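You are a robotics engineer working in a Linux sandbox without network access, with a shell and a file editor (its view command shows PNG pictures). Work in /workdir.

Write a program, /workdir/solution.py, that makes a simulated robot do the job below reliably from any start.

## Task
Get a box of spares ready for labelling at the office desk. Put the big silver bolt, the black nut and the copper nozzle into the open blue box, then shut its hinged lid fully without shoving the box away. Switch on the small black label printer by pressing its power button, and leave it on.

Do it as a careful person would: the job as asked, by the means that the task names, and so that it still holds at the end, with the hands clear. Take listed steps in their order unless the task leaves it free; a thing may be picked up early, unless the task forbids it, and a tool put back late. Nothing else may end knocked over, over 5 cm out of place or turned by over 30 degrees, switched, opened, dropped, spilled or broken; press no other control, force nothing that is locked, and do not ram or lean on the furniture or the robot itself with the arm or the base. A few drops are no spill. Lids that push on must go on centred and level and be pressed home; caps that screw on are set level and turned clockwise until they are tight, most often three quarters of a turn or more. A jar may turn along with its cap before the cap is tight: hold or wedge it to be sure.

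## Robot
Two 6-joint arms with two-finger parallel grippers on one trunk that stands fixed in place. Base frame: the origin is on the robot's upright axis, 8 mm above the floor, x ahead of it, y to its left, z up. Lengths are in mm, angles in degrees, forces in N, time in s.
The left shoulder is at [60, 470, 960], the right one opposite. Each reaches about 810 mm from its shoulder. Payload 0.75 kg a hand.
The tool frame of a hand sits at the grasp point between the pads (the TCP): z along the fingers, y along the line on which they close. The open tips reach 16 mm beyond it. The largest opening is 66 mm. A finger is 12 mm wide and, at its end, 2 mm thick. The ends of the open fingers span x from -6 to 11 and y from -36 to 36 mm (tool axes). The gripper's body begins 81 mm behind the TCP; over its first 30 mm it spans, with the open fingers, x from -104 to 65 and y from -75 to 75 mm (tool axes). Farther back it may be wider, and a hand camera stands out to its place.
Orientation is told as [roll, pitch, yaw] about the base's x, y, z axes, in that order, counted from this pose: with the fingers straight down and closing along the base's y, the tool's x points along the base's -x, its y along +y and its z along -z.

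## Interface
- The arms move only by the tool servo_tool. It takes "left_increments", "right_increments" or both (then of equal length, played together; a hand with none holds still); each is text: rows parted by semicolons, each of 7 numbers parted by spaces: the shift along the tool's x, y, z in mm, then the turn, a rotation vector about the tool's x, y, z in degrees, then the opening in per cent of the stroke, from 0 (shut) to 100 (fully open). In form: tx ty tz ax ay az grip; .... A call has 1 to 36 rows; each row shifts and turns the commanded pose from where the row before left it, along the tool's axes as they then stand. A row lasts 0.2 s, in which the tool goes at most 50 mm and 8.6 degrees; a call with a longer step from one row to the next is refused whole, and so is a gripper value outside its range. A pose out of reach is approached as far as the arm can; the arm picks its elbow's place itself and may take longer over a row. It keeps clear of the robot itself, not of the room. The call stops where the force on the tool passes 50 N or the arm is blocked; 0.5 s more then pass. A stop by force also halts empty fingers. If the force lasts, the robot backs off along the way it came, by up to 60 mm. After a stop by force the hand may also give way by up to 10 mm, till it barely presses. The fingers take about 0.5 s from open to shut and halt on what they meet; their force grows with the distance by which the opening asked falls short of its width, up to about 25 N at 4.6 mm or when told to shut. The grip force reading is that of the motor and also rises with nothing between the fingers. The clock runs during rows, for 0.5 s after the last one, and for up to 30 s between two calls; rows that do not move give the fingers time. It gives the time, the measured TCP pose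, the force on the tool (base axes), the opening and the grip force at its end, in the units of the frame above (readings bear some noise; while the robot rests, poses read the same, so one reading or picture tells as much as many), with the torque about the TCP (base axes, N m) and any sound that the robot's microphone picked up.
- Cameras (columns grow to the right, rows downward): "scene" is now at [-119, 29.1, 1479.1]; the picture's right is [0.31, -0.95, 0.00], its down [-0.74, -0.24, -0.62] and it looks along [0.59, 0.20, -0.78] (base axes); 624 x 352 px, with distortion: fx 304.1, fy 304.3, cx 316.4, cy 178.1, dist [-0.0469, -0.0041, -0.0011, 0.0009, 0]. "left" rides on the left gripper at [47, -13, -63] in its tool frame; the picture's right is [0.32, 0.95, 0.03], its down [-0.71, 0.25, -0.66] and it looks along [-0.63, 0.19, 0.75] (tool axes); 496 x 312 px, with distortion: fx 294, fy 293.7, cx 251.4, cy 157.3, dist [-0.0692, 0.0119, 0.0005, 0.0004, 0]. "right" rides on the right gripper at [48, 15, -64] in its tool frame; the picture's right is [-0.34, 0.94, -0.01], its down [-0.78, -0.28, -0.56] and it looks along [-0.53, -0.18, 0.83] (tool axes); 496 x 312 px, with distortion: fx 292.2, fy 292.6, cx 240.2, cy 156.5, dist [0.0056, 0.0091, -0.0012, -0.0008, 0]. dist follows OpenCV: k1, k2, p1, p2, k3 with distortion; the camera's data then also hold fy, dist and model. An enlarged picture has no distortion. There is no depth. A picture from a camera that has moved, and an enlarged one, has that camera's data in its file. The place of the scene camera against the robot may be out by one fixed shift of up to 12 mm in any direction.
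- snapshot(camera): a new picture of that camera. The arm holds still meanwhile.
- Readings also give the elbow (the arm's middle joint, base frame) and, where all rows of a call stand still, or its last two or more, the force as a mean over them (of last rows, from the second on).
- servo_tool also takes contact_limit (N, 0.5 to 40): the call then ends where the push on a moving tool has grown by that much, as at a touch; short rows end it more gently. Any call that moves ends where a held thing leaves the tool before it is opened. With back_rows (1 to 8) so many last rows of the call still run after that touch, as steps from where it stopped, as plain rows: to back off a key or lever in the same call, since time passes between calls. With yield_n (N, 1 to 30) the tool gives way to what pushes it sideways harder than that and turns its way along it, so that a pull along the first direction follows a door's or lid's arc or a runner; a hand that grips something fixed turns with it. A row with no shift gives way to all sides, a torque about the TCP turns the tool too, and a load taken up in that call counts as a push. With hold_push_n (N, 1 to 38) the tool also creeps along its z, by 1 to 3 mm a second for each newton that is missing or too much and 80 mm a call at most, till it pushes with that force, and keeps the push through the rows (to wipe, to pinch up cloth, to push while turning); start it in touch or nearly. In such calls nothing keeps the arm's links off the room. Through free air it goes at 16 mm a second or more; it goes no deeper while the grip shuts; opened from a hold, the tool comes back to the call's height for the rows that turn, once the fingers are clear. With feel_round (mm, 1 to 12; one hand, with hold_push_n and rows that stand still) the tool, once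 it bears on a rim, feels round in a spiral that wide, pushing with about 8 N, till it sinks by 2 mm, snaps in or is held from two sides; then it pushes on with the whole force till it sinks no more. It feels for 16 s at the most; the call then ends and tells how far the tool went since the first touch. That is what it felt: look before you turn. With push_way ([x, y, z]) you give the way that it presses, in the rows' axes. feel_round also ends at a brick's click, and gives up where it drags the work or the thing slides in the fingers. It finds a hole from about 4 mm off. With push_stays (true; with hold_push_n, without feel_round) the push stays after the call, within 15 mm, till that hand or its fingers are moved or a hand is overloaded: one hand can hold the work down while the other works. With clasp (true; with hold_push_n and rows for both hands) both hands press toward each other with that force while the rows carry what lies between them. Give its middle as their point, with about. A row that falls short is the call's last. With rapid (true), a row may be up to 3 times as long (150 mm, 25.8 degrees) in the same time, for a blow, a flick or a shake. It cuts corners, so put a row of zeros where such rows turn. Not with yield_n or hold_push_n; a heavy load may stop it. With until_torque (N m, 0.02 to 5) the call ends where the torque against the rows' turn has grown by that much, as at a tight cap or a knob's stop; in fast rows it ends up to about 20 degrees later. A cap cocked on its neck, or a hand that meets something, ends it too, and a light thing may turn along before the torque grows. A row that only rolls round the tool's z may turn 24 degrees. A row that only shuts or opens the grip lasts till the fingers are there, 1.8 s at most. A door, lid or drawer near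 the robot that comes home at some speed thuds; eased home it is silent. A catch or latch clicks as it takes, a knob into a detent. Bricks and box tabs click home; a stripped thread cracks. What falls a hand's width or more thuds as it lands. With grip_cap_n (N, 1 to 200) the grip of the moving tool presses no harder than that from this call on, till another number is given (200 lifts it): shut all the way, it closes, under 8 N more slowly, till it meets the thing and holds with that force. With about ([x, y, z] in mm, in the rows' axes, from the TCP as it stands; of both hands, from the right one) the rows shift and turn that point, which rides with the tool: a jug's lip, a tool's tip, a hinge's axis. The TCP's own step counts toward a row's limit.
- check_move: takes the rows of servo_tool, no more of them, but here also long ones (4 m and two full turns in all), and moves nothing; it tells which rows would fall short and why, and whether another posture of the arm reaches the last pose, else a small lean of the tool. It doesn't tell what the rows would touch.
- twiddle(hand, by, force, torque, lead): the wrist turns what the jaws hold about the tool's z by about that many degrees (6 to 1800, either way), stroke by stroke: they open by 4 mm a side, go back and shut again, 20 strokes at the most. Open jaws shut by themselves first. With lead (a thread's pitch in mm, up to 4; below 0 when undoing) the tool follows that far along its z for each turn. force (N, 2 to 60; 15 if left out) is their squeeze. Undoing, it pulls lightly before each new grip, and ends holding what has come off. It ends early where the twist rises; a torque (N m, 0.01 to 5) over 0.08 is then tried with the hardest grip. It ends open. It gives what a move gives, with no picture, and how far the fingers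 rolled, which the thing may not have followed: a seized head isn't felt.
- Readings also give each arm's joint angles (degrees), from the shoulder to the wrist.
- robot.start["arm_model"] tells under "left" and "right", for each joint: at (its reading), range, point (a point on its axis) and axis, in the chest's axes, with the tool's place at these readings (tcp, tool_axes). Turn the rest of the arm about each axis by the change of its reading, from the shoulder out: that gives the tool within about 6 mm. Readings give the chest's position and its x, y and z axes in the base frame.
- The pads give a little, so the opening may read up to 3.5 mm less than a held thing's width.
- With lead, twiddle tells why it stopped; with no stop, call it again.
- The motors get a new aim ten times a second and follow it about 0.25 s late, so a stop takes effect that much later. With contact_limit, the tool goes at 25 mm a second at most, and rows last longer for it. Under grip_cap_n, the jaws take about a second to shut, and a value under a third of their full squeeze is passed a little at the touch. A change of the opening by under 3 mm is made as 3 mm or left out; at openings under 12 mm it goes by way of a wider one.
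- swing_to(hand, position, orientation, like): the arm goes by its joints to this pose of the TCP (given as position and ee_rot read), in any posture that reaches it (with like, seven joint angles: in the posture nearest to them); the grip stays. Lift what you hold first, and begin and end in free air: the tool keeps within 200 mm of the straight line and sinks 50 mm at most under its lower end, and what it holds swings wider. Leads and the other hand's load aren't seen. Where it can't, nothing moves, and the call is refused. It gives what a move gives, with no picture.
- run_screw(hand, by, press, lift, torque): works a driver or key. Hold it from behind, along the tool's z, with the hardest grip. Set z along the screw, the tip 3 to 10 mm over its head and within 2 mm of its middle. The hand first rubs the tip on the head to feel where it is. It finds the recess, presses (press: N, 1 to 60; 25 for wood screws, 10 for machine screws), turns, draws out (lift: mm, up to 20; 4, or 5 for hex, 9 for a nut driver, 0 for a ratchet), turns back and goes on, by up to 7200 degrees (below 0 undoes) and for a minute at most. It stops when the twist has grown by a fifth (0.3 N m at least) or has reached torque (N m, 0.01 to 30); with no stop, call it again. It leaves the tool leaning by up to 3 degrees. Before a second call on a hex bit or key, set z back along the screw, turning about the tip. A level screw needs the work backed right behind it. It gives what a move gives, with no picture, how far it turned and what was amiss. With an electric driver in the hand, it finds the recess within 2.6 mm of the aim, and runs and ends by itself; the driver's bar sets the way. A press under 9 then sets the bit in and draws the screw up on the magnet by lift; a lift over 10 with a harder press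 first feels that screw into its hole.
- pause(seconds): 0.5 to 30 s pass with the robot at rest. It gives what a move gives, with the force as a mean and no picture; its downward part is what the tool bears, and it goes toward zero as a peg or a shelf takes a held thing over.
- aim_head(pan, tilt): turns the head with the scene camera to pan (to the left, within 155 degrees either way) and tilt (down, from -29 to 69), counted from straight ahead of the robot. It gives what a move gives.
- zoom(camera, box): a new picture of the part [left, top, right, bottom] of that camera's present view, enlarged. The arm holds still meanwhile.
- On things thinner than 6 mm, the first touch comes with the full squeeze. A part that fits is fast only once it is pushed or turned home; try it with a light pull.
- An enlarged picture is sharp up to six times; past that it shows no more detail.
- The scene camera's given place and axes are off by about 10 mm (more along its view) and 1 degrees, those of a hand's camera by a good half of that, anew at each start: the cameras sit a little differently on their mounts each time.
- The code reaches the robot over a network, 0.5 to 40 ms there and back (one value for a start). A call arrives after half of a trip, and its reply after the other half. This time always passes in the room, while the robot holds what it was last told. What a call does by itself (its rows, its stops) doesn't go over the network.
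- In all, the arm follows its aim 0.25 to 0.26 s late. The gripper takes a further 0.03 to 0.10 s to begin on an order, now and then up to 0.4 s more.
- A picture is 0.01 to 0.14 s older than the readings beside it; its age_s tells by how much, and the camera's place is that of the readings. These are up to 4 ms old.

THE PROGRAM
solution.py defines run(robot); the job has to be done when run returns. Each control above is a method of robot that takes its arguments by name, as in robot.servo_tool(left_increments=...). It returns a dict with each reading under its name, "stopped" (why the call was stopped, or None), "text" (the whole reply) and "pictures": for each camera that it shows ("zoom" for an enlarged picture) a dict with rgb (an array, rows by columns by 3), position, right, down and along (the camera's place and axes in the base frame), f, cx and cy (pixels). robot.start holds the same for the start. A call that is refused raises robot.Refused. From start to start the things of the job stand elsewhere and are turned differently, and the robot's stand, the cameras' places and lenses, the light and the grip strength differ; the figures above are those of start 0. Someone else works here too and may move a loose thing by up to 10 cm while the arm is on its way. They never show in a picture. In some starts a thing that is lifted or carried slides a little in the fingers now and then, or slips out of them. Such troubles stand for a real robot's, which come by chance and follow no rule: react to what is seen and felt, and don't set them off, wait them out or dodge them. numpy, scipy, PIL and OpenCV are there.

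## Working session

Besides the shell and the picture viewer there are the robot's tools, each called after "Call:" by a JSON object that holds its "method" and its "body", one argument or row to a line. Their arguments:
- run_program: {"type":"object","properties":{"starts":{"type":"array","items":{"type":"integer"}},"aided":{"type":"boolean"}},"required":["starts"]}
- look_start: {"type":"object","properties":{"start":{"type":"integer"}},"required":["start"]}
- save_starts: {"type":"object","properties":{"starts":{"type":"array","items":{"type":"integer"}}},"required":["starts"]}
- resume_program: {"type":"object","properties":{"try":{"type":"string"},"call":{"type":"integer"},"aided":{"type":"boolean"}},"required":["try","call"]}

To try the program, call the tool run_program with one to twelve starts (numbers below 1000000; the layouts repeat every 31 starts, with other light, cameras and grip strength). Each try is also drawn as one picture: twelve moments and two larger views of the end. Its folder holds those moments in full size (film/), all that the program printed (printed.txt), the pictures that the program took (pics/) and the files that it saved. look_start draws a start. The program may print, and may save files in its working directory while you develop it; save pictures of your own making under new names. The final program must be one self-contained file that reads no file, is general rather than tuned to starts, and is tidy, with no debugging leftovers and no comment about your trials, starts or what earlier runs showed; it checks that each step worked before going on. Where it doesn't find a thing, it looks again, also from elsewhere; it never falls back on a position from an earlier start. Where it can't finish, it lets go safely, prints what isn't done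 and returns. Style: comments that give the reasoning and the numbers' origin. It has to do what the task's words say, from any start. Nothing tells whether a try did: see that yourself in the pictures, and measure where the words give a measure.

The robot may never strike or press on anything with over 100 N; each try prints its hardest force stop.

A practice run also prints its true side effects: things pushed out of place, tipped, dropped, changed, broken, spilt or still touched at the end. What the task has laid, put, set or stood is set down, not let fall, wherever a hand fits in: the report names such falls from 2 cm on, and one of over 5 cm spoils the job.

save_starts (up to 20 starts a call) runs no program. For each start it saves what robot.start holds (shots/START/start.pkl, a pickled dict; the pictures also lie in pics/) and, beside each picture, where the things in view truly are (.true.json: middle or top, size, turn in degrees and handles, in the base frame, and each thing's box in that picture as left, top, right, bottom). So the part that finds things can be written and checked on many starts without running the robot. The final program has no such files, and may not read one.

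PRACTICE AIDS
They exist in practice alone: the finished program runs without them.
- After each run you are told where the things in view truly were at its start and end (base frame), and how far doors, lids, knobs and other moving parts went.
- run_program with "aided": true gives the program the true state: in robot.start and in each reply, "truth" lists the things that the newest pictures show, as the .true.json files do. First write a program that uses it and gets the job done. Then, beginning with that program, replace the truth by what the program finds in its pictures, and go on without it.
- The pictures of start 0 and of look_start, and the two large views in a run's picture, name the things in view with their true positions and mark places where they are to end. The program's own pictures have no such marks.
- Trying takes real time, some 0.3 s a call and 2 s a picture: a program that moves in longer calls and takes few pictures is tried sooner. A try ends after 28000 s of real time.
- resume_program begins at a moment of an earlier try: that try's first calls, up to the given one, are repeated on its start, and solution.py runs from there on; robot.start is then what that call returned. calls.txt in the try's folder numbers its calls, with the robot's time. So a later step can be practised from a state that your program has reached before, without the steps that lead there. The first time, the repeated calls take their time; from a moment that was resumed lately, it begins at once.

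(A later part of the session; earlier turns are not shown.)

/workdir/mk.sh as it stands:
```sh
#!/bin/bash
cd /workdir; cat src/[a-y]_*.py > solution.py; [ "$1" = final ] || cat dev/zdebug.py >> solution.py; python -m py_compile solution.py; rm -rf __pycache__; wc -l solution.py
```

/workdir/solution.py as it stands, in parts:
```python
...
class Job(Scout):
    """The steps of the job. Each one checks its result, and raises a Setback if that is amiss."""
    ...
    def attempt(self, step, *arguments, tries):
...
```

```bash
cd /workdir; cat src/h_plans.py
```

```text
# ---------------------------------------------------------------------------- choosing moves
#
# Each plan lays out a grid of tool poses and takes the cheapest. The costs are in rough points:
# ten stand for a marked drawback, such as an arm near full stretch or a gap under 10 mm.

Plan = types.SimpleNamespace
APPROACH = 55.0  # the straight last stretch to a grip or a release; it clears a 45 mm rim
LID_FALLS = 42.0  # hinge friction holds the lid down to about 50 degrees; below, it falls shut


def best_of(plans):
    return min(filter(None, plans), key=lambda plan: plan.cost, default=None)


def leading_corner(tools, push):
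    """From the TCP to the corner of the tips that touches first when they go aslant along `push`."""
    corner = TIP + np.clip(4 * push @ tools, -1, 1) * [TIP_HALF_WIDTH - 1, 1, 0]
    return (tools @ corner[..., None])[..., 0]


class Planner:
    def __init__(self, world, arms):
        self.world, self.arms = world, arms

    def other_arms(self, hand):
        return [one for other, arm in self.arms.items() if other != hand for one in arm_blocks(other, arm.joints)]

    def room(self, hand, opening, but=(), more=(), **options):
        return Room(hand, self.world.blocks(but) + list(more), self.world.desk, self.world.sites, opening, **options)

    def effort(self, hand, joints):
        """Cost of getting to postures from the present one."""
        return 0.04 * length(joints - self.arms[hand].joints)

    def park(self, hand, eye, spots, weights):
        """A high, folded posture that hides least of the spots from the head's camera."""
        options = np.array([(waist, *fold) for waist in range(-165, 31, 15)
                            for fold in ((-35, 105, 0, 100, 0), (-12, 95, 0, 95, 0))], float)
        hidden = [weights @ blocked(arm_blocks(hand, joints), eye, spots) / weights.sum() for joints in options]
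        # An arm that points ahead or inward would be in the other arm's way.
        return options[np.argmin(100 * np.array(hidden) + 0.03 * np.abs(options[:, 0] + 90))]

    def view(self, hand, sample, points, distances, but=(), facing=UP, wish=None, floor=25.0):
        """A posture from which the hand's camera sees the points, best from the side `facing`."""
        mount, axes = sample.mounted(self.world.values[sample.unknowns])
        middle = (points.min(0) + points.max(0)) / 2
        yaw, pitch, lean, distance = grid(range(0, 360, 15), range(-75, 76, 15), range(-45, 46, 15), distances)
        tools = tool_axes(yaw, pitch, lean)
        sight = tools @ unit(axes[:, 2] - 0.12 * axes[:, 1])  # the fingers leave most room there
        eyes = middle - sight * distance[:, None]
        joints = inverse(hand, eyes - tools @ mount, tools)
        slant = np.degrees(np.arccos(np.clip(-sight @ facing, -1, 1)))
        grazing = np.maximum(sight[:, 2] + 0.35, 0)  # a level view hardly tells how far a thing is
        costs = (strain(joints) + 0.02 * np.maximum(slant - 30, 0) ** 2 + 50 * grazing
                 + 15 * np.log(distance / distances[0])
                 + (self.effort(hand, joints) if wish is None else wish(joints)))
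        held = self.arms[hand].held
        room = self.room(hand, FULL_OPENING, floor=self.world.desk + floor, load=held and held.load)
        screens = self.world.blocks(but) + ROBOT_BLOCKS
        points = points[np.linspace(0, len(points) - 1, min(len(points), 24)).astype(int)]

        def further_costs(batch):
            pixels = sample.project(points, eyes[batch], tools[batch] @ axes)[0]
            seen = (sample.in_sight(pixels, 12) & ~blocked(screens, eyes[batch, None], points)).mean(-1)
            return np.where(seen > 0.3, 70 * (1 - seen), np.inf) + tightness(room.clearance(joints[batch]), 14, 22)

        best, cost = cheapest(np.where(slant < 70, costs, np.inf), further_costs)
        return None if best is None else Plan(hand=hand, joints=joints[best], cost=cost)

    def _straight(self, hand, room, tcp, tools, way, least):
        """Postures at the far end of a straight approach, and the cost of the whole stretch."""
        end = inverse(hand, tcp, tools)
        stretch = inverse(hand, tcp + np.multiply.outer(np.linspace(0, APPROACH, 4), way), tools, near=end)
        costs = tightness(room.clearance(end), least)
        open_end = np.isfinite(costs)
        costs[open_end] = tightness(room.clearance(stretch[:, open_end]).min(0), least)
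        return stretch[-1], costs + 0.5 * strain(stretch).max(0)

    def grips(self, hand, part, makeshift):
        """The ways to close on a part, cheapest first; of those that hold it alike, only one.

        Makeshift grips have less play and lean further; they serve to get it out of a corner.
        """
        shape, size = part.shape, part.size
        opening = shape.width * size[0] + (11 if makeshift else 20)
        upright_tube = shape.period == 1
        leans = range(-48, 49, 12) if makeshift else (-10, 0, 10) if upright_tube else shape.leans
        # Fingers that close a little askew turn the part till it lies square between them.
        yaw, skew, pitch, lean, along, climb = grid(
            shape.closing_yaws(), [0] if upright_tube else [-16, 0, 16], range(-80, 81, 10),
            leans, shape.grip_places[:None if makeshift else 3], [0.5, 0])
        tools = tool_axes(part.place[YAW] + yaw + skew, pitch, lean)
        offsets = np.outer(along * size[0], shape.posture[:, 2])
        middles = part.origin + (shape.middle(size) + offsets) @ part.axes.T
        # The tips pass the part's middle by 8 mm, or as far as they can while 3 mm off the desk.
        tips = middles + 8 * tools[..., 2]
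        lowest = tips[:, 2] - np.abs(tools[:, 2, :2]) @ [TIP_HALF_WIDTH, opening / 2]
        short = np.maximum(part.origin[2] + 3 - lowest, 0)
        tcps = tips + short[:, None] * UP - tools @ TIP
        joints = inverse(hand, tcps, tools)
        costs = (0.003 * pitch ** 2 + np.abs(lean) * (1.2 if shape.standing else 0.3) + 0.6 * np.abs(skew) + short
                 + 0.03 * (along - shape.grip_places[0]) ** 2 - climb + strain(joints) + 0.5 * self.effort(hand, joints))
        keep = np.flatnonzero(np.isfinite(costs))
        ways = unit(climb[:, None] * UP - tools[..., 2])
        room = self.room(hand, opening, but=[part], floor=self.world.desk - 20)
        joints[keep], stretch_costs = self._straight(hand, room, tcps[keep], tools[keep], ways[keep], 0)
        costs[keep] += stretch_costs
        balls, given = shape.sized_balls(size), set()
        for k in keep[np.argsort(costs[keep])]:
            kind = yaw[k] * (not shape.standing), pitch[k], lean[k] * (not shape.standing), along[k]
            if np.isfinite(costs[k]) and kind not in given and len(given) < 30:
                given.add(kind)
                square = tool_axes(yaw[k], *kind[1:3])
                held_axes = square.T @ shape.posture
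                held_middle = (middles[k] - tcps[k]) @ tools[k] - offsets[k] @ square
                yield Plan(hand=hand, part=part, tcp=tcps[k], axes=tools[k], way=ways[k], hover=joints[k],
                           opening=opening, cost=costs[k], held_axes=held_axes, held_middle=held_middle,
                           load=np.c_[balls[:, :3] @ held_axes.T + held_middle, balls[:, 3]])

    def way_out(self, grip):
        """The shift over the desk after which a gripped part lifts clear, as from under the lid."""
        shifts = np.vstack([np.zeros(3), ring(18, 3), ring(36, 3)])
        rises = np.outer(np.linspace(0, APPROACH, 7), grip.way)
        tcps = grip.tcp + np.concatenate([shifts[:, None] / 2, shifts[:, None] + rises], axis=1)
        joints = inverse(grip.hand, tcps, grip.axes, near=grip.hover)
        room = self.room(grip.hand, grip.part.shape.width, but=[grip.part], load=grip.load)
        costs = ((np.maximum(8 - room.clearance(joints), 0) ** 2).sum(-1) + length(shifts)
                 + strain(joints).max(-1))
        return shifts[np.argmin(np.nan_to_num(costs, nan=np.inf))]

    def in_box(self, part):
        """Targets in the tray: one for each way up in which the part is steady and fits."""
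        box = self.world.box
        x, y = grid([-66, -40, 0, 40, 66], [-32, -16, 0, 16, 32])
        spots = np.c_[x, y, np.full(len(x), Box.FLOOR)] * box.size[0] @ box.axes.T + box.origin
        # The earlier parts keep to the tray's sides, to leave room for the last.
        costs = 0.2 * (32 - np.abs(y)) * (part is not self.world.parts[-1])
        shapes = part.shapes if isinstance(part.shape, Nozzle) else part.shapes[:1]
        return [Plan(spots=spots, costs=costs, shape=shape) for shape in shapes
                if 2 * shape.middle(part.size)[2] < Box.HEADROOM * box.size[0]]

    def on_desk(self, part, view):
        """Targets on bare desk, with room around, from which a part can be taken anew."""
        world = self.world
        x, y = grid(range(-400, 401, 40), range(-400, 401, 40))
        spots = world.box.origin + np.c_[x, y, 0 * x]
        known = np.vstack(world.sites + [world.box.corners()])
        hull = cv2.convexHull(np.float32(known[:, :2]))
        spots = spots[[cv2.pointPolygonTest(hull, tuple(spot[:2]), True) > 0 for spot in spots]]
        pixels = view.project(spots[:, None] + ring(35, 0, 8), *world.camera(view))[0]
        bare = cv2.remap(view.bareness, np.float32(pixels), None, cv2.INTER_NEAREST).mean(-1)
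        gap = distance_to(world.blocks(but=[part]) + ROBOT_BLOCKS, spots + 60 * UP)
        stretch = length((spots - SHOULDER[nearer_hands(world.box.origin)[0]])[:, :2])
        costs = (60 * (1 - bare) + 0.004 * np.maximum(170 - gap, 0) ** 2 + 0.2 * np.maximum(stretch - 480, 0)
                 + 100 * (length(spots - part.origin) < 50))
        best = np.argsort(costs)[:30]
        return [Plan(spots=spots[best], costs=costs[best] - costs.min(), shape=part.shape)]

    def transfer(self, hands, part, targets, ceiling=np.inf, makeshift=False):
        """The best way to grip a part so that it can be set down at one of the targets."""
        best = None
        for hand in hands:
            for grip in self.grips(hand, part, makeshift):
                if grip.cost >= ceiling:
                    break
                grip.release = self.best_release(grip, targets, ceiling - grip.cost)
                if grip.release:
                    best, ceiling = grip, grip.cost + grip.release.cost - 2  # less is not worth the search
        return best

    def best_release(self, grip, targets, ceiling=np.inf):
        best = None
        for target in targets:
            best = self.release(grip, target, best.cost if best else ceiling) or best
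        return best

    def release(self, grip, target, ceiling=np.inf):
        """The best pose at which the held part touches down, upright or all but lying flat."""
        hand, part, rest = grip.hand, grip.part, target.shape
        opening = part.shape.width * part.size[0] + 12
        tools = tool_axes(*grid(range(0, 360, 15), range(-70, 71, 10), range(-48, 49, 12)))
        held = np.vstack(rest.own_solids(part.size)) @ grip.held_axes.T + grip.held_middle
        tips = TIP + np.array([(x * TIP_HALF_WIDTH, y * opening / 2, 0) for x in (-1, 1) for y in (-1, 1)])
        height = np.maximum(-(tools[:, 2] @ held.T).min(-1), 1.5 - (tools[:, 2] @ tips.T).min(-1))
        drop = height + tools[:, 2] @ grip.held_middle - rest.middle(part.size)[2]
        # A nozzle stays upright only if it is set down so, and topples only if it leans far.
        uprightness = np.abs(tools[:, 2] @ grip.held_axes[:, 2])
        settles = uprightness > (0.995 if isinstance(rest, Nozzle) else 0.8) if rest.standing else uprightness < 0.65
        turns, places = np.int64(grid(np.flatnonzero(settles & (drop < 16.5)), range(len(target.spots))))
        tools, drop, spots = tools[turns], drop[turns], target.spots[places]
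        tcps = spots - tools @ grip.held_middle * [1, 1, 0] + height[turns, None] * UP
        joints = inverse(hand, tcps, tools)
        ways = unit(2 * UP - tools[..., 2])
        yaws = bearing(tools @ (grip.held_axes[:, 0] if rest.standing else -grip.held_axes[:, 2]))
        room = self.room(hand, opening, but=[part], load=grip.load)
        costs = ((0.05 if isinstance(rest, Nozzle) else 0.1) * drop ** 2 + target.costs[places] + strain(joints)
                 + 0.02 * length(joints - grip.hover))
        balls = rest.sized_balls(part.size)

        def further_costs(some):
            lying = spots[some, None] + (balls[:, :3] @ rest.posture.T + rest.middle(part.size)) @ turn(2, -yaws[some])
            return (tightness((distance_to(room.blocks, lying) - balls[:, 3]).min(-1), 2, 10)
                    + self._straight(hand, room, tcps[some], tools[some], ways[some], 2)[1])

        best, cost = cheapest(costs, further_costs, ceiling)
        if best is None:
            return None
        return Plan(tcp=tcps[best], axes=tools[best], way=ways[best], opening=opening, cost=cost,
                    hover=inverse(hand, tcps[best] + APPROACH * ways[best], tools[best], near=joints[best]),
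                    shape=rest, place=np.r_[spots[best] - self.world.desk * UP, yaws[best], 0])

    def lid_sweep(self, hand):
        """Postures in which the open hand straddles the lid's edge, and one pad draws it over.

        The pad follows the edge's arc, so it does not rub on it; rubbing would drag the box along.
        """
        front, side = 5 - Box.LID_WIDTH, Box.HALF_LENGTH - 5
        edges = [((x, front), (0, 1, 0), share) for x in range(-72, 73, 24) for share in (0, 0.6)]
        edges += [((k * side, y), (-k, 0, 0), 0.8) for k in (-1, 1) for y in (-112, -90)]
        return best_of(self._sweep(hand, *edge) for edge in edges)

    def _sweep(self, hand, spot, inward, share):
        """The same for one spot of the lid's edge; the hand turns by a share of the lid's turn."""
        box = self.world.box
        angles = np.linspace(box.place[LID] + 6, LID_FALLS, 12)
        lids = box.axes @ turn(0, -angles)
        tools = (box.axes @ turn(0, (angles[0] - angles) * share))[:, None] @ tool_axes(
            *grid(range(0, 360, 15), range(-90, 91, 15), range(-60, 61, 12)))
        edges = box.origin + (box.axes @ Box.HINGE + lids @ [*spot, Box.LID_DEPTH - 2]) * box.size[0]
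        forth, inward = lids @ unit(np.array([0, -Box.LID_DEPTH, spot[1]])), lids @ inward
        facing = (tools[..., 1] * forth[:, None]).sum(-1)
        side = -np.sign(facing[0])  # of the finger behind the lid
        squareness = (-side * facing).min(0)
        keep = (squareness > 0.4) & ((tools[..., 2] * inward[:, None]).sum(-1).min(0) > 0.15)
        tools, side = tools[:, keep], side[keep]
        pad = TIP + np.outer(side, [0, FULL_OPENING / 2, 0]) - 16 * UP
        tcps = edges[:, None] - (tools @ pad[..., None])[..., 0]
        # It comes in along the lid's plane, and leaves upward, or aside from a side edge.
        leave = 40 * UP if inward[0, 2] else -75 * inward[0]
        tcps = np.concatenate([tcps[:1] - 45 * inward[0], tcps, tcps[-1:] + leave])
        tools = np.concatenate([tools[:1], tools, tools[-1:]])
        angles = np.r_[box.place[LID], box.place[LID], angles[1:], LID_FALLS]
        joints = inverse(hand, tcps, tools, near=inverse(hand, tcps[6], tools[6]))
        twisting = 20 * (spot[0] / 100) ** 4  # a pull far off the middle may turn the box
        costs = (strain(joints).max(0) + 60 * (1 - squareness[keep]) + twisting
                 + 0.5 * np.abs(np.diff(joints, axis=0)).max((0, 2))
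                 + 0.5 * self.effort(hand, joints[0]))

        def further_costs(batch):
            gaps = np.zeros(len(batch))
            for sign in (-1, 1):
                room = self.room(hand, FULL_OPENING, but=[box], fingers=[-sign])
                these = side[batch] == sign
                gaps[these] = np.min([room.clearance(joints[k, batch[these]], box.blocks(angles[k]))
                                      for k in (1, 4, 8, 12)], axis=0)
            # Both fingers have to be clear before and after, or the falling lid lands on one.
            room = self.room(hand, FULL_OPENING, but=[box])
            ends = [room.clearance(joints[k, batch], box.blocks(angle))
                    for k, angle in ((0, angles[0]), (-1, LID_FALLS), (-1, 30), (-1, 15), (-1, 0))]
            return tightness(gaps, 4, 14) + tightness(np.min(ends, axis=0), 10, 16)

        best, cost = cheapest(costs, further_costs)
        return None if best is None else Plan(hand=hand, path=joints[:, best], cost=cost, spot=spot)

    def poke(self, hand, spots, push, steepest, back):
        """A pose in which the shut fingertips touch one of the spots, to press along `push`.

        `back` leads from there to where the hand waits beforehand.
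        """
        yaw, pitch, lean, spot = grid(range(0, 360, 15), range(-90, 91, 10), range(-60, 61, 15), range(len(spots)))
        tools = tool_axes(yaw, pitch, lean)
        slant = np.degrees(np.arccos(np.clip(tools[..., 2] @ push, -1, 1)))
        tcps = spots[spot.astype(int)] - leading_corner(tools, push)
        joints = inverse(hand, tcps, tools)
        hovers = inverse(hand, tcps + back, tools, near=joints)
        costs = (np.where(slant < steepest, 0.006 * slant ** 2, np.inf) + strain(joints) + 0.5 * strain(hovers)
                 + 1.5 * spot + 0.5 * self.effort(hand, joints))
        whole, body = self.room(hand, 0.0), self.room(hand, 0.0, fingers=())
        best, cost = cheapest(costs, lambda batch: tightness(whole.clearance(hovers[batch]), 8, 16)
                              + tightness(body.clearance(joints[batch]), 12, 24))
        if best is None:
            return None
        return Plan(hand=hand, tcp=tcps[best], axes=tools[best], hover=hovers[best], back=back, cost=cost)

    def lid_press(self, hand):
        """Over the latch, as near to the front as the lid's top is flat. The lid may stand ajar."""
        box = self.world.box
        on_lid = np.array([(x, 19 - Box.LID_WIDTH, Box.LID_DEPTH) for x in (0, -30, 30, -60, 60)])
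        shut, ajar = (box.origin + (on_lid @ turn(0, angle) + Box.HINGE) * box.size[0] @ box.axes.T
                      for angle in (0.0, box.place[LID]))
        return self.poke(hand, shut, -UP, 62, ajar[0] - shut[0] + 22 * box.axes @ (UP @ turn(0, box.place[LID])))

    def button_press(self, hand):
        """A pose with one fingertip on the printer's top and the other 5 mm before its button.

        The button may take more force than slides the printer. So the upper finger holds the
        printer down, and the hand pivots on it; that swings the lower one in, and 4 mm down.
        """
        printer = self.world.printer
        hinge, push, _ = printer.axes.T
        aside, deep, spin, side = grid([-16, -8, 0], [24, 30, 36], range(-60, 61, 10), [-1, 1])
        lower = printer.origin + printer.axes @ (Printer.BUTTON + [0, -5, 4])
        uppers = printer.origin + np.c_[Printer.BUTTON[0] + aside, Printer.FRONT + deep,
                                        np.full(len(deep), Printer.TOP)] @ printer.axes.T
        openings, across = length(uppers - lower), unit(uppers - lower)
        ahead = unit(np.cross(across, hinge))
        along = unit(ahead + np.tan(np.radians(spin))[:, None] * np.cross(ahead, across))
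        across *= side[:, None]
        tools = np.stack([np.cross(across, along), across, along], axis=-1)
        tcps = (uppers + lower) / 2 - leading_corner(tools, push)
        back, swing = 25 * UP - 20 * push, rotation(Arm.LEVERAGE * hinge)
        joints = inverse(hand, tcps, tools)
        hovers = inverse(hand, tcps + back, tools, near=joints)
        pressed = inverse(hand, uppers + (tcps - uppers) @ swing.T, swing @ tools, near=joints)
        costs = (strain(np.array([joints, hovers, pressed])).max(0) + 0.006 * spin ** 2
                 + 0.3 * (deep - aside) + 0.5 * self.effort(hand, joints))
        whole, body = self.room(hand, 56.0), self.room(hand, 56.0, fingers=())
        best, cost = cheapest(costs, lambda some: tightness(whole.clearance(hovers[some]), 8, 16)
                              + tightness(body.clearance(pressed[some]), 8, 20))
        if best is None:
            return None
        return Plan(hand=hand, tcp=tcps[best], axes=tools[best], hover=hovers[best], cost=cost,
                    opening=openings[best], pivot=uppers[best], hinge=hinge, spin=spin[best])

    def button_tap(self, hand):
        """The finger comes down at 30 degrees, so that it also holds the printer to the desk."""
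        printer = self.world.printer
        button, push = printer.origin + printer.axes @ Printer.BUTTON * printer.size[0], printer.axes[:, 1]
        return self.poke(hand, button[None], push, 68, 21 * UP - 36 * push)
```

```bash
cd /workdir; cat dev/ev.sh dev/ed.py dev/show.py; grep -n "class Printer" -A40 src/c_shapes.py; cat src/a_head.py
```

```text
#!/bin/bash
# brief events of a run number
for d in /workdir/runs/$1_*; do echo -n "== ${d##*start}: "; grep -E "lamp|EVENT|pressed False|tapped (16|2)|SETB|misfit .* 0\.(0[5-9]|[1-9])|lid -?[0-9]\.|REFUSED|Error|search|DROPPED|RELAX|WAYOUT|end cpu" $d/log.txt | sed -E 's/ +/ /g; s/^ ?([0-9]+) [0-9]+/\1/; s/\+ box . v[01]\.[0-9]+ m.*\] lid/lid/; s/ s[01]\.[0-9]+ .*//; s/EVENT servo_tool (None )?//; s/SETBACK in/!/; s/(lamp \w+ -?0\...)[0-9]*/\1/' | cut -c1-120 | tr '\n' ';'; echo; done
def sub(name, *pairs):
    f = f'/workdir/{name}' if '/' in name else __import__('glob').glob(f'/workdir/src/{name}*.py')[0]
    s = open(f).read()
    for a, b in zip(pairs[::2], pairs[1::2]):
        if isinstance(a, tuple):
            assert s.count(a[0]) == 1, (s.count(a[0]), a[0])
            i = s.index(a[0]); j = s.index(a[1], i) if a[1] else len(s)
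            s = s[:i] + b + s[j:]
        else:
            assert s.count(a) == 1, (s.count(a), a)
            s = s.replace(a, b)
    open(f, 'w').write(s)
import sys,pickle,numpy as np,cv2,glob
sys.path.insert(0,'/workdir/dev'); from mont import mont
ims=[]
for a in sys.argv[2:]:
    run,nos=a.split(':'); d=glob.glob(f'/workdir/runs/*{run}')[-1] if '_' in run else sorted(glob.glob(f'/workdir/runs/*_start{run}'))[-1]
    M=pickle.load(open(d+'/marks.pkl','rb'))
    P=dict(zip([int(l.split()[0]) for l in open(d+'/calls.txt') if 'zoom' in l],sorted(glob.glob(d+'/pics/*_zoom.png'),key=lambda p:int(p.split('/')[-1].split('_')[0]))))
    if isinstance(M,list): M=dict(zip(sorted(P),M))
    for part in nos.split(','):
        r=[int(x) for x in part.split('..')]
        for n in range(r[0],r[-1]+1):
            if n not in P: continue
            im=cv2.imread(P[n])[...,::-1].copy()
            for px,w,ok in sorted(M[n],key=lambda m:m[2]):
                for p,ww in zip(px,w):
                    x,y=(p+.5).astype(int)
                    if x>=0 and y>=0: im[y:y+2,x:x+2]=((0,255,0) if ok else (255,255,0)) if ww>0.1 else (255,0,255)
            im=cv2.resize(im,(496,int(496*im.shape[0]/im.shape[1])),interpolation=cv2.INTER_AREA)
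            cv2.putText(im,f'{run}:{n}',(3,16),0,.55,(255,255,0),2); ims.append(im)
c=int(sys.argv[1]); mont(ims,c,scale=min(1,1600/(496*c)))
94:class Printer(Shape):
95-    """The body, and on its front (-y) the power button and the label that sticks out."""
96-    tints, span, height, looseness = (DARK, LIGHT, LIGHT), 190.0, 65.0, 0.6
97-    size_spread, sure_match = (0.006, 0.001), 0.72
98-    FRONT, TOP = -84.8, 129.7
99-    BUTTON, LAMP = np.array([35.2, -88.9, 83.8]), np.array([35.2, -85.5, 101.0])
100-
101-    def solids(self, size, lid):
102-        edge = [(18.8 * (1 - np.cos(a)), 18.8 * (1 - np.sin(a))) for a in np.radians([10, 45, 80])]
103-        layers = [(inset, z) for inset, drop in edge for z in (13 + drop, self.TOP - drop)]
104-        button = prism(7.1, 0, 4) @ turn(0, 90.0) + self.BUTTON
105-        label = np.array([(x, y, z) for x in (-33, 33) for y, z in ((self.FRONT, 56.5), (-105.5, 47.2))])
106-        return [solid * size[0] for solid in (rounded_solid(64.1, 84.8, 18.8, layers, 1), button, label)]
107-
108-    def shows(self, index, points, eye):
109-        """The lower edges are lost in the printer's shadow."""
110-        if index == 0:
111-            return points[:, 2] > 27
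112-        return np.full(len(points), eye[1] < self.FRONT - 0.08 * length(eye))
113-
114-    def blocks(self, size, lid):
115-        body, _, label = self.solids(size, lid)
116-        return [block(body.min(0) * [1, 1, 0], body.max(0)), block(label.min(0), label.max(0))]
117-
118-    def likeness(self, view):
119-        dull = np.minimum(view.greyness, ramp(view.brightness, 0.95, 0.7))
120-        return np.maximum(ramp(view.brightness, 0.5, 0.3), dull) * (1 - view.blueness)
121-
122-
123-class Part(Shape):
124-    """A small part, built round its own axis z. It stands on its -z end, or lies along x."""
125-    slope = 0.0            # of its axis as it lies
126-    grip_places = (0.0,)   # on its axis; it balances at the first
127-    leans = (-24, -12, 0, 12, 24)  # of the fingers' closing line against the desk
128-    periods = (60, 360)    # standing, lying
129-
130-    def __init__(self, standing):
131-        self.standing, self.period = standing, self.periods[not standing]
132-        self.posture = np.eye(3) if standing else turn(1, -90 - self.slope)
133-        self.height = self.middle(np.ones(2))[2]
134-
"""Pack bolt, nut and nozzle into the blue box, shut its lid and switch the label printer on.

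The arms and cameras are some degrees off, so nothing is taken from a single picture. Each thing
has a simple 3-D shape whose outline is fitted to pictures, and all outlines together give the
things' places, the desk's height and the errors of the arms and cameras. Moves are chosen from
many candidates by reach and clearance, and each step is checked by grip, sound or picture.

Lengths are in mm, angles in degrees, forces in N.
"""
import copy
import itertools
import types

import cv2
import numpy as np
from scipy.linalg import block_diag, eigvalsh
from scipy.sparse.csgraph import dijkstra
from scipy.spatial.transform import Rotation

UP = np.array([0.0, 0.0, 1.0])
HANDS = ("left", "right")


class Setback(Exception):
    """A step did not work. The hand is safe, and the step may be tried again."""
```

```bash
cd /workdir; cat > dev/x_btn.py <<'EOF'


def _work(self):
    self.attempt(self.clear_the_view, tries=3)
    for thing in (self.world.box, self.world.printer):
        self.attempt(self.find, thing, tries=1)
    return [] if self.attempt(self.switch_on, tries=3) else ["printer"]
Job.work = _work
EOF
cat src/[a-y]_*.py dev/x_btn.py dev/zdebug.py > solution.py; python -m py_compile solution.py; rm -rf __pycache__
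```

```text
(no output)
```

Call:
{"method": "run_program", "body": {
  "starts": [8,29,0,1],
  "aided": true
}}

```text
start 8: the program ran to its end; ended at 80 s after 51 calls; force stops 0; side effects: none; picture: runs/033_start8/film.png
truly, at the start (base frame, mm): hex bolt middle [523.0, 539.0, 776.0], turned 14.0 degrees; lunch box middle [621.0, 679.0, 780.0], turned -106.0 degrees; hex nut middle [390.0, 666.0, 767.0], turned 149.0 degrees; gas nozzle middle [597.0, 483.0, 791.0], turned 83.0 degrees; lunch box lid middle [723.0, 649.0, 864.0], turned to 105.0 degrees (shut 0.0, open 105.0); label printer power button middle [640.0, 310.0, 842.0], slid to -0.0 (shut 0.0, open 2.0)
truly, at the end (base frame, mm): hex bolt middle [523.0, 539.0, 776.0], turned 14.0 degrees; lunch box middle [621.0, 679.0, 780.0], turned -106.0 degrees; hex nut middle [390.0, 666.0, 767.0], turned 149.0 degrees; gas nozzle middle [597.0, 483.0, 791.0], turned 83.0 degrees; lunch box lid middle [723.0, 649.0, 864.0], turned to 105.0 degrees (shut 0.0, open 105.0); label printer power button middle [640.0, 310.0, 842.0], slid to -0.0 (shut 0.0, open 2.0)
truly, parts that move: lunch box lid turns from 0 (shut) to 105 (open) degrees: 105 at the start, 105 to 105 on the way, 105 at the end; label printer power button slides from 0 (shut) to 2 (open) mm: -0 at the start, -0 to 1.3 on the way, -0 at the end
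The job is done.

start 29: the program ran to its end; ended at 96 s after 64 calls; force stops 0; side effects: none; picture: runs/033_start29/film.png
truly, at the start (base frame, mm): hex bolt middle [340.0, 44.0, 764.0], turned 166.0 degrees; lunch box middle [558.0, 147.0, 769.0], turned -153.0 degrees; hex nut middle [325.0, 141.0, 756.0], turned -147.0 degrees; gas nozzle middle [493.0, -16.0, 776.0], turned 98.0 degrees; lunch box lid middle [608.0, 46.0, 859.0], turned to 105.0 degrees (shut 0.0, open 105.0); label printer power button middle [663.0, -201.0, 830.0], slid to -0.0 (shut 0.0, open 2.0); delivery note middle [285.0, 304.0, 748.0], its own corners [[156.0, 303.0, 747.0], [242.0, 183.0, 747.0], [413.0, 305.0, 747.0], [327.0, 425.0, 747.0]], 100% lying open; stack of paper middle [493.0, 506.0, 759.0], turned -136.0 degrees
truly, at the end (base frame, mm): hex bolt middle [340.0, 44.0, 764.0], turned 166.0 degrees; lunch box middle [558.0, 147.0, 769.0], turned -153.0 degrees; hex nut middle [325.0, 141.0, 756.0], turned -147.0 degrees; gas nozzle middle [493.0, -16.0, 776.0], turned 98.0 degrees; lunch box lid middle [608.0, 46.0, 859.0], turned to 105.0 degrees (shut 0.0, open 105.0); label printer power button middle [667.0, -201.0, 830.0], slid to -0.0 (shut 0.0, open 2.0)
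truly, parts that move: lunch box lid turns from 0 (shut) to 105 (open) degrees: 105 at the start, 105 to 105 on the way, 105 at the end; label printer power button slides from 0 (shut) to 2 (open) mm: -0 at the start, -0 to 1.7 on the way, -0 at the end
The job is done.

start 0: the program ran to its end; ended at 93 s after 55 calls; force stops 0; side effects: none; picture: runs/033_start0/film.png
truly, at the start (base frame, mm): hex bolt middle [362.0, 55.0, 757.0], turned 60.0 degrees; lunch box middle [585.0, 162.0, 764.0], turned -29.0 degrees; hex nut middle [322.0, 218.0, 749.0], turned -108.0 degrees; gas nozzle middle [541.0, 6.0, 770.0], turned -118.0 degrees; lunch box lid middle [641.0, 264.0, 856.0], turned to 105.0 degrees (shut 0.0, open 105.0); label printer power button middle [584.0, -62.0, 825.0], slid to -0.0 (shut 0.0, open 2.0); delivery note middle [190.0, 395.0, 743.0], its own corners [[62.0, 393.0, 742.0], [148.0, 273.0, 742.0], [318.0, 396.0, 742.0], [232.0, 516.0, 742.0]], 100% lying open
truly, at the end (base frame, mm): hex bolt middle [362.0, 55.0, 757.0], turned 60.0 degrees; lunch box middle [585.0, 162.0, 764.0], turned -29.0 degrees; hex nut middle [322.0, 218.0, 749.0], turned -108.0 degrees; gas nozzle middle [541.0, 6.0, 770.0], turned -118.0 degrees; lunch box lid middle [641.0, 264.0, 856.0], turned to 105.0 degrees (shut 0.0, open 105.0); label printer power button middle [584.0, -62.0, 825.0], slid to -0.0 (shut 0.0, open 2.0)
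truly, parts that move: lunch box lid turns from 0 (shut) to 105 (open) degrees: 105 at the start, 105 to 105 on the way, 105 at the end; label printer power button slides from 0 (shut) to 2 (open) mm: -0 at the start, -0 to 1.2 on the way, -0 at the end
The job is done.

start 1: the program ran to its end; ended at 83 s after 57 calls; force stops 0; side effects: none; picture: runs/033_start1/film.png
truly, at the start (base frame, mm): hex bolt middle [372.0, 42.0, 759.0], turned -127.0 degrees; lunch box middle [490.0, 217.0, 763.0], turned 137.0 degrees; hex nut middle [352.0, 296.0, 750.0], turned 171.0 degrees; gas nozzle middle [470.0, 83.0, 770.0], turned -111.0 degrees; lunch box lid middle [416.0, 137.0, 849.0], turned to 105.0 degrees (shut 0.0, open 105.0); label printer power button middle [624.0, -161.0, 825.0], slid to -0.0 (shut 0.0, open 2.0); label printer middle [669.0, -79.0, 807.0], turned -51.0 degrees; delivery note middle [132.0, 390.0, 743.0], its own corners [[4.0, 375.0, 742.0], [103.0, 265.0, 742.0], [259.0, 405.0, 742.0], [161.0, 515.0, 742.0]], 100% lying open
truly, at the end (base frame, mm): hex bolt middle [372.0, 42.0, 759.0], turned -127.0 degrees; lunch box middle [490.0, 217.0, 763.0], turned 137.0 degrees; hex nut middle [352.0, 296.0, 750.0], turned 171.0 degrees; gas nozzle middle [470.0, 83.0, 770.0], turned -111.0 degrees; lunch box lid middle [416.0, 137.0, 849.0], turned to 105.0 degrees (shut 0.0, open 105.0); label printer power button middle [628.0, -159.0, 825.0], slid to -0.0 (shut 0.0, open 2.0)
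truly, parts that move: lunch box lid turns from 0 (shut) to 105 (open) degrees: 105 at the start, 105 to 105 on the way, 105 at the end; label printer power button slides from 0 (shut) to 2 (open) mm: -0 at the start, -0 to 0.8 on the way, -0 at the end
The job is done.
```

```bash
cd /workdir; bash dev/ev.sh 033; for s in 8 29 1; do echo == $s; sed -n '/switch_on/,$p' runs/033_start$s/log.txt | cut -c1-170 | grep -v -E "inspect|\- (box|bolt|nut|nozzle)|\+ (box|bolt|nut|nozzle)"; done
```

```text
== 0: 32 lamp False -0.02;44 click;52 lamp True 0.36;55 end cpu 13.798833308 MB 155;
== 1: 35 lamp False -0.01;47 click;54 lamp True 0.32;57 end cpu 10.300755843 MB 157;
== 29: 38 lamp False 0.01;56 click;61 lamp True 0.33;64 end cpu 11.340263638 MB 155;
== 8: 30 lamp False -0.01;44 click;49 lamp True 0.33;51 end cpu 9.676744086 MB 155;
== 8
 12    16 switch_on MB 155
 12    16     button ('left', 10, np.float64(0.0), 53)
 12    16     button None
 15    28     ? printer L v1.00 m0.75 w0.65 d0.93 c0.72 g0.88 z2.3 [725.  364.6 274. ] |
 15    28     + printer  L v1.00 m0.75 w0.65 d0.93 c0.72 g0.88 z2.3 [725 372 762 276]  s1.002 tied err [ 1.8 17.9  2.7]
 17    36       first [-0.1 -0.5 -1.5]
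 19    36     ? printer L v1.00 m0.95 w0.94 d0.98 c0.71 g0.78 z0.8 [723.4 366.5 275.9] |
 19    36     + printer  L v1.00 m0.95 w0.94 d0.98 c0.71 g0.78 z0.8 [725 368 759 276]  s1.003 tied err [ 2.1 14.3 -0. ]
 21    41       first [ 0.3 -1.1  1.3]
 23    42     ? printer L v1.00 m0.89 w0.84 d0.94 c0.82 g0.88 z0.8 [725.  369.5 276.4] |
 23    42     + printer  L v1.00 m0.89 w0.84 d0.94 c0.82 g0.88 z0.8 [725 367 761 276]  s1.001 tied err [ 1.8 13.3  2.1]
 26    44     + printer  L v1.00 m0.90 w0.87 d0.94 c0.81 g0.88 z0.8 [725 367 762 276]  s1.000 tied err [ 1.9 13.3  2.7]
 28    52       first [-0.4  1.4 -0.7]
 30    53     + printer  L v0.86 m0.88 w0.77 d0.97 c0.62 g0.87 z1.4 [724 367 762 277]  s0.998 tied err [ 0.7 12.9  3. ]
 30    53     lamp False -0.013804865
 30    53     button ('left', 8, np.float64(0.0), 53)
 33    57       first [-0.3  0.9  2.1]
 36    58 last_look  printer MB 155
 36    58     - printer S v0.30 m0.81 w0.70 d0.88 c0.04 g1.00 z0.2
 37    60       at [-0.2 -0.2 17.1] F [-16.7   4.8   4.4]
 38    61       at [-0.3 -0.1  5.4] F [0.1 0.  4.7]
 38    61     reach True [638.2 318.7 884.9] off [-0.3 -0.1  0.4] F [0.1 0.  4.7]
 39    62       at [0.6 0.6 0.3] F [1.7 0.1 6.8]
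 40    62       at [2.8 0.1 0.4] F [ 2.1 -1.6  9.5]
 41    63       at [ 4.5 -0.3 -0.8] F [-2.4 -0.7 14.3]
 42    64       at [ 6.2 -1.1 -1.4] F [-2.9 -1.3 18.3]
 42    64    TRUTH label printer power button [640.0, 310.0, 842.0] -> [640.0, 310.0, 842.0] yaw None tilt None 0.1
 43    65       at [ 6.7 -0.8 -3.1] F [-3.7  0.  18.2]
 43    65    TRUTH label printer power button [640.0, 310.0, 842.0] -> [641.0, 310.0, 842.0] yaw None tilt None 1.3
 44    66    EVENT servo_tool None click
 44    66       at [ 7.1 -0.7 -4.1] F [-5.3  1.3 18.4]
 44    66    TRUTH label printer power button [641.0, 310.0, 842.0] -> [640.0, 310.0, 842.0] yaw None tilt None -0.0
 45    68       at [-18.6  -0.7  26.7] F [14.3 -4.6 -7.3]
 49    72     + printer  L v0.86 m0.96 w0.93 d0.97 c0.65 g0.89 z0.7 [724 367 762 277]  s0.998 tied err [ 0.8 12.8  3.2]
 49    72     lamp True 0.33629134
 49    72 park left   MB 155
 51    80 end cpu 9.676744086 MB 155
== 29
 16    20 switch_on MB 155
 16    20     button None
 16    20     button ('right', 11, np.float64(0.0), 53)
 20    37     ? printer R v0.92 m0.84 w0.82 d0.97 c0.72 g0.88 z1.3 [ 744.1 -153.5  271.7] |
 20    37     + printer  R v0.92 m0.84 w0.82 d0.97 c0.72 g0.88 z1.3 [ 743 -153  746  272]  s1.000 tied err [-6.  11.  -0.9]
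 22    44       first [-0.7  0.5  1.4]
 25    46     ? printer R v1.00 m0.93 w0.86 d0.98 c0.71 g0.98 z0.8 [ 743.5 -155.3  272.1] |
 25    46     + printer  R v1.00 m0.93 w0.86 d0.98 c0.71 g0.98 z0.8 [ 741 -154  750  272]  s1.000 tied err [-7.6  9.9  2.6]
 27    50       first [-1.  -0.5 -2.6]
 29    51     ? printer R v0.98 m0.96 w0.92 d0.98 c0.75 g0.86 z0.3 [ 740.8 -152.8  272.3] |
 29    51     + printer  R v0.98 m0.96 w0.92 d0.98 c0.75 g0.86 z0.3 [ 741 -154  749  272]  s1.002 tied err [-7.6 10.   2.1]
 31    54       first [-0.   0.5  1.5]
 33    55     + printer  R v0.97 m0.96 w0.91 d0.98 c0.68 g0.79 z0.6 [ 741 -154  750  272]  s1.001 tied err [-8.  10.   2.9]
 35    61       first [0.3 0.1 1.7]
 38    63     + printer  R v0.89 m0.90 w0.82 d0.99 c0.53 g0.52 z0.8 [ 741 -154  750  272]  s1.000 tied err [-8.5  9.7  2.6]
 38    63     lamp False 0.013266183
 38    63     button ('right', 8, np.float64(0.0), 53)
 41    66       first [0.1 0.6 1.6]
 44    68 last_look  printer MB 155
 44    68     + printer  S v0.61 m0.87 w0.66 d0.99 c0.15 g0.64 z0.6 [ 740 -154  750  272]  s1.000 tied err [-9.  10.2  2.7]
 45    69       at [-0.7 -1.1 13.8] F [-15.6 -10.2   3.2]
 46    70       at [0.4 1.4 4.7] F [-0.4  0.4  4.8]
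 47    71       at [ 0.7 -2.   4.2] F [4.1 1.6 3. ]
 48    72       at [ 0.3 -0.8  3.8] F [3.4 2.2 4.2]
 49    73       at [-0.5 -0.9  2.6] F [-1.2 -2.3  1.7]
 49    73     reach True [ 651.2 -190.1  872.5] off [-0.5 -0.9 -2.4] F [-1.2 -2.3  1.7]
 50    73       at [ 1.1 -1.6  0.8] F [1.2 0.9 5.7]
 51    74       at [ 2.7 -0.9  0.1] F [-7.8 -3.6 11.1]
 52    75       at [ 3.8 -0.2 -0.7] F [-11.6  -5.1  15.2]
 53    76       at [ 5.3  0.6 -0.2] F [-13.8  -7.2  17.6]
 54    77       at [ 7.6  0.6 -1.2] F [-3.4 -2.4 14.7]
 54    77    TRUTH label printer power button [666.0, -201.0, 830.0] -> [667.0, -201.0, 830.0] yaw None tilt None 0.4
 55    78       at [ 7.9  1.  -3.6] F [-2.5 -0.3 15.8]
 55    78    TRUTH label printer power button [667.0, -201.0, 830.0] -> [669.0, -201.0, 830.0] yaw None tilt None 1.7
 56    78    EVENT servo_tool None click
 56    78       at [ 8.8  0.5 -4.7] F [-1.  -1.2 16.5]
 56    78    TRUTH label printer power button [669.0, -201.0, 830.0] -> [667.0, -201.0, 830.0] yaw None tilt None -0.0
 57    80       at [-19.5   0.6  25.8] F [15.5 10.5 -6.4]
 61    84     + printer  R v0.89 m0.91 w0.84 d0.99 c0.60 g0.64 z0.5 [ 742 -153  749  272]  s0.999 tied err [-11.3   8.9   2.4]
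 61    84     lamp True 0.33458716
 61    84 park right   MB 155
 64    96 end cpu 11.340263638 MB 155
== 1
 14    17 switch_on MB 153
 14    17     button None
 14    17     button ('right', 11, np.float64(-10.0), 53)
 17    31     ? printer R v0.96 m0.88 w0.82 d0.97 c0.75 g0.78 z1.8 [674.6 -85.7 304.7] |
 17    31     + printer  R v0.96 m0.88 w0.82 d0.97 c0.75 g0.78 z1.8 [664 -62 739 309]  s1.001 tied err [-5.2 16.7 -2.5]
 19    39       first [ 0.6 -0.5  1.3]
 23    41     ? printer R v0.85 m0.94 w0.91 d0.97 c0.65 g0.80 z2.6 [662.4 -62.1 310.8] |
 23    41     + printer  R v0.85 m0.94 w0.91 d0.97 c0.65 g0.80 z2.6 [666 -65 743 310]  s1.003 tied err [-2.6 14.5  0.8]
 26    46     ? printer R v1.00 m0.77 w0.70 d0.96 c0.72 g0.67 z0.5 [666.9 -63.5 310.9] |
 26    46     + printer  R v1.00 m0.77 w0.70 d0.96 c0.72 g0.67 z0.5 [667 -65 743 311]  s1.003 tied err [-2.3 13.8  1.2]
 28    49       first [0.3 0.7 1.7]
 30    50     + printer  R v0.90 m0.86 w0.78 d0.92 c0.79 g0.64 z0.3 [667 -65 743 311]  s1.002 tied err [-2.3 14.1  1.2]
 32    55       first [-1.5 -0.9  0. ]
 35    56     + printer  R v0.81 m0.97 w0.94 d0.99 c0.67 g0.81 z0.5 [666 -64 744 311]  s1.002 tied err [-2.6 14.5  1.7]
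 35    56     lamp False -0.01693704
 35    56     button ('right', 9, np.float64(-10.0), 53)
 39    60 last_look  printer MB 157
 39    60     + printer  S v0.82 m0.94 w0.92 d0.97 c0.65 g0.45 z0.6 [667 -65 744 311]  s1.002 tied err [-2.2 14.2  1.7]
 40    61       at [-0.5 -1.2 14.5] F [-17.8  -7.9   4.6]
 41    62       at [-0.4 -0.1  4.9] F [-15.6  -8.3   5.7]
 41    62     reach True [ 622.5 -152.1  866.5] off [-0.4 -0.1 -0.1] F [-15.6  -8.3   5.7]
 42    63       at [1.3 0.7 1.3] F [4.6 0.  7.3]
 43    64       at [3.1 1.4 1.7] F [ 2.4 -1.1 10.7]
 44    64       at [4.4 1.9 0.5] F [-4.7 -4.1 15.5]
 45    65       at [6.  2.6 0.8] F [-7.2 -6.  18.7]
 46    66       at [ 8.   3.4 -0.2] F [ 0.9 -0.3 17.2]
 46    66    TRUTH label printer power button [629.0, -159.0, 825.0] -> [630.0, -158.0, 825.0] yaw None tilt None 0.8
 47    66    EVENT servo_tool None click
 47    66       at [ 8.4  4.5 -1.4] F [ 4.   3.7 14.9]
 47    66    TRUTH label printer power button [630.0, -158.0, 825.0] -> [628.0, -159.0, 825.0] yaw None tilt None -0.0
 47    66    TRUTH label printer [674.0, -75.0, 807.0] -> [673.0, -77.0, 807.0] yaw -51.0 tilt 0 
 48    68       at [-14.  -11.7  25.3] F [18.   9.  -8.2]
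 50    71       first [-0.7  0.1 -1.8]
 54    73     + printer  R v0.80 m0.98 w0.95 d0.99 c0.66 g0.81 z0.3 [669 -65 744 311]  s1.002 tied err [-4.2 12.4  1.6]
 54    73     lamp True 0.3258319
 54    73 park right   MB 157
 57    83 end cpu 10.300755843 MB 157grep: warning: stray \ before -
grep: warning: stray \ before -
grep: warning: stray \ before -
```

```bash
cd /workdir; bash mk.sh
```

```text
2376 solution.py
```

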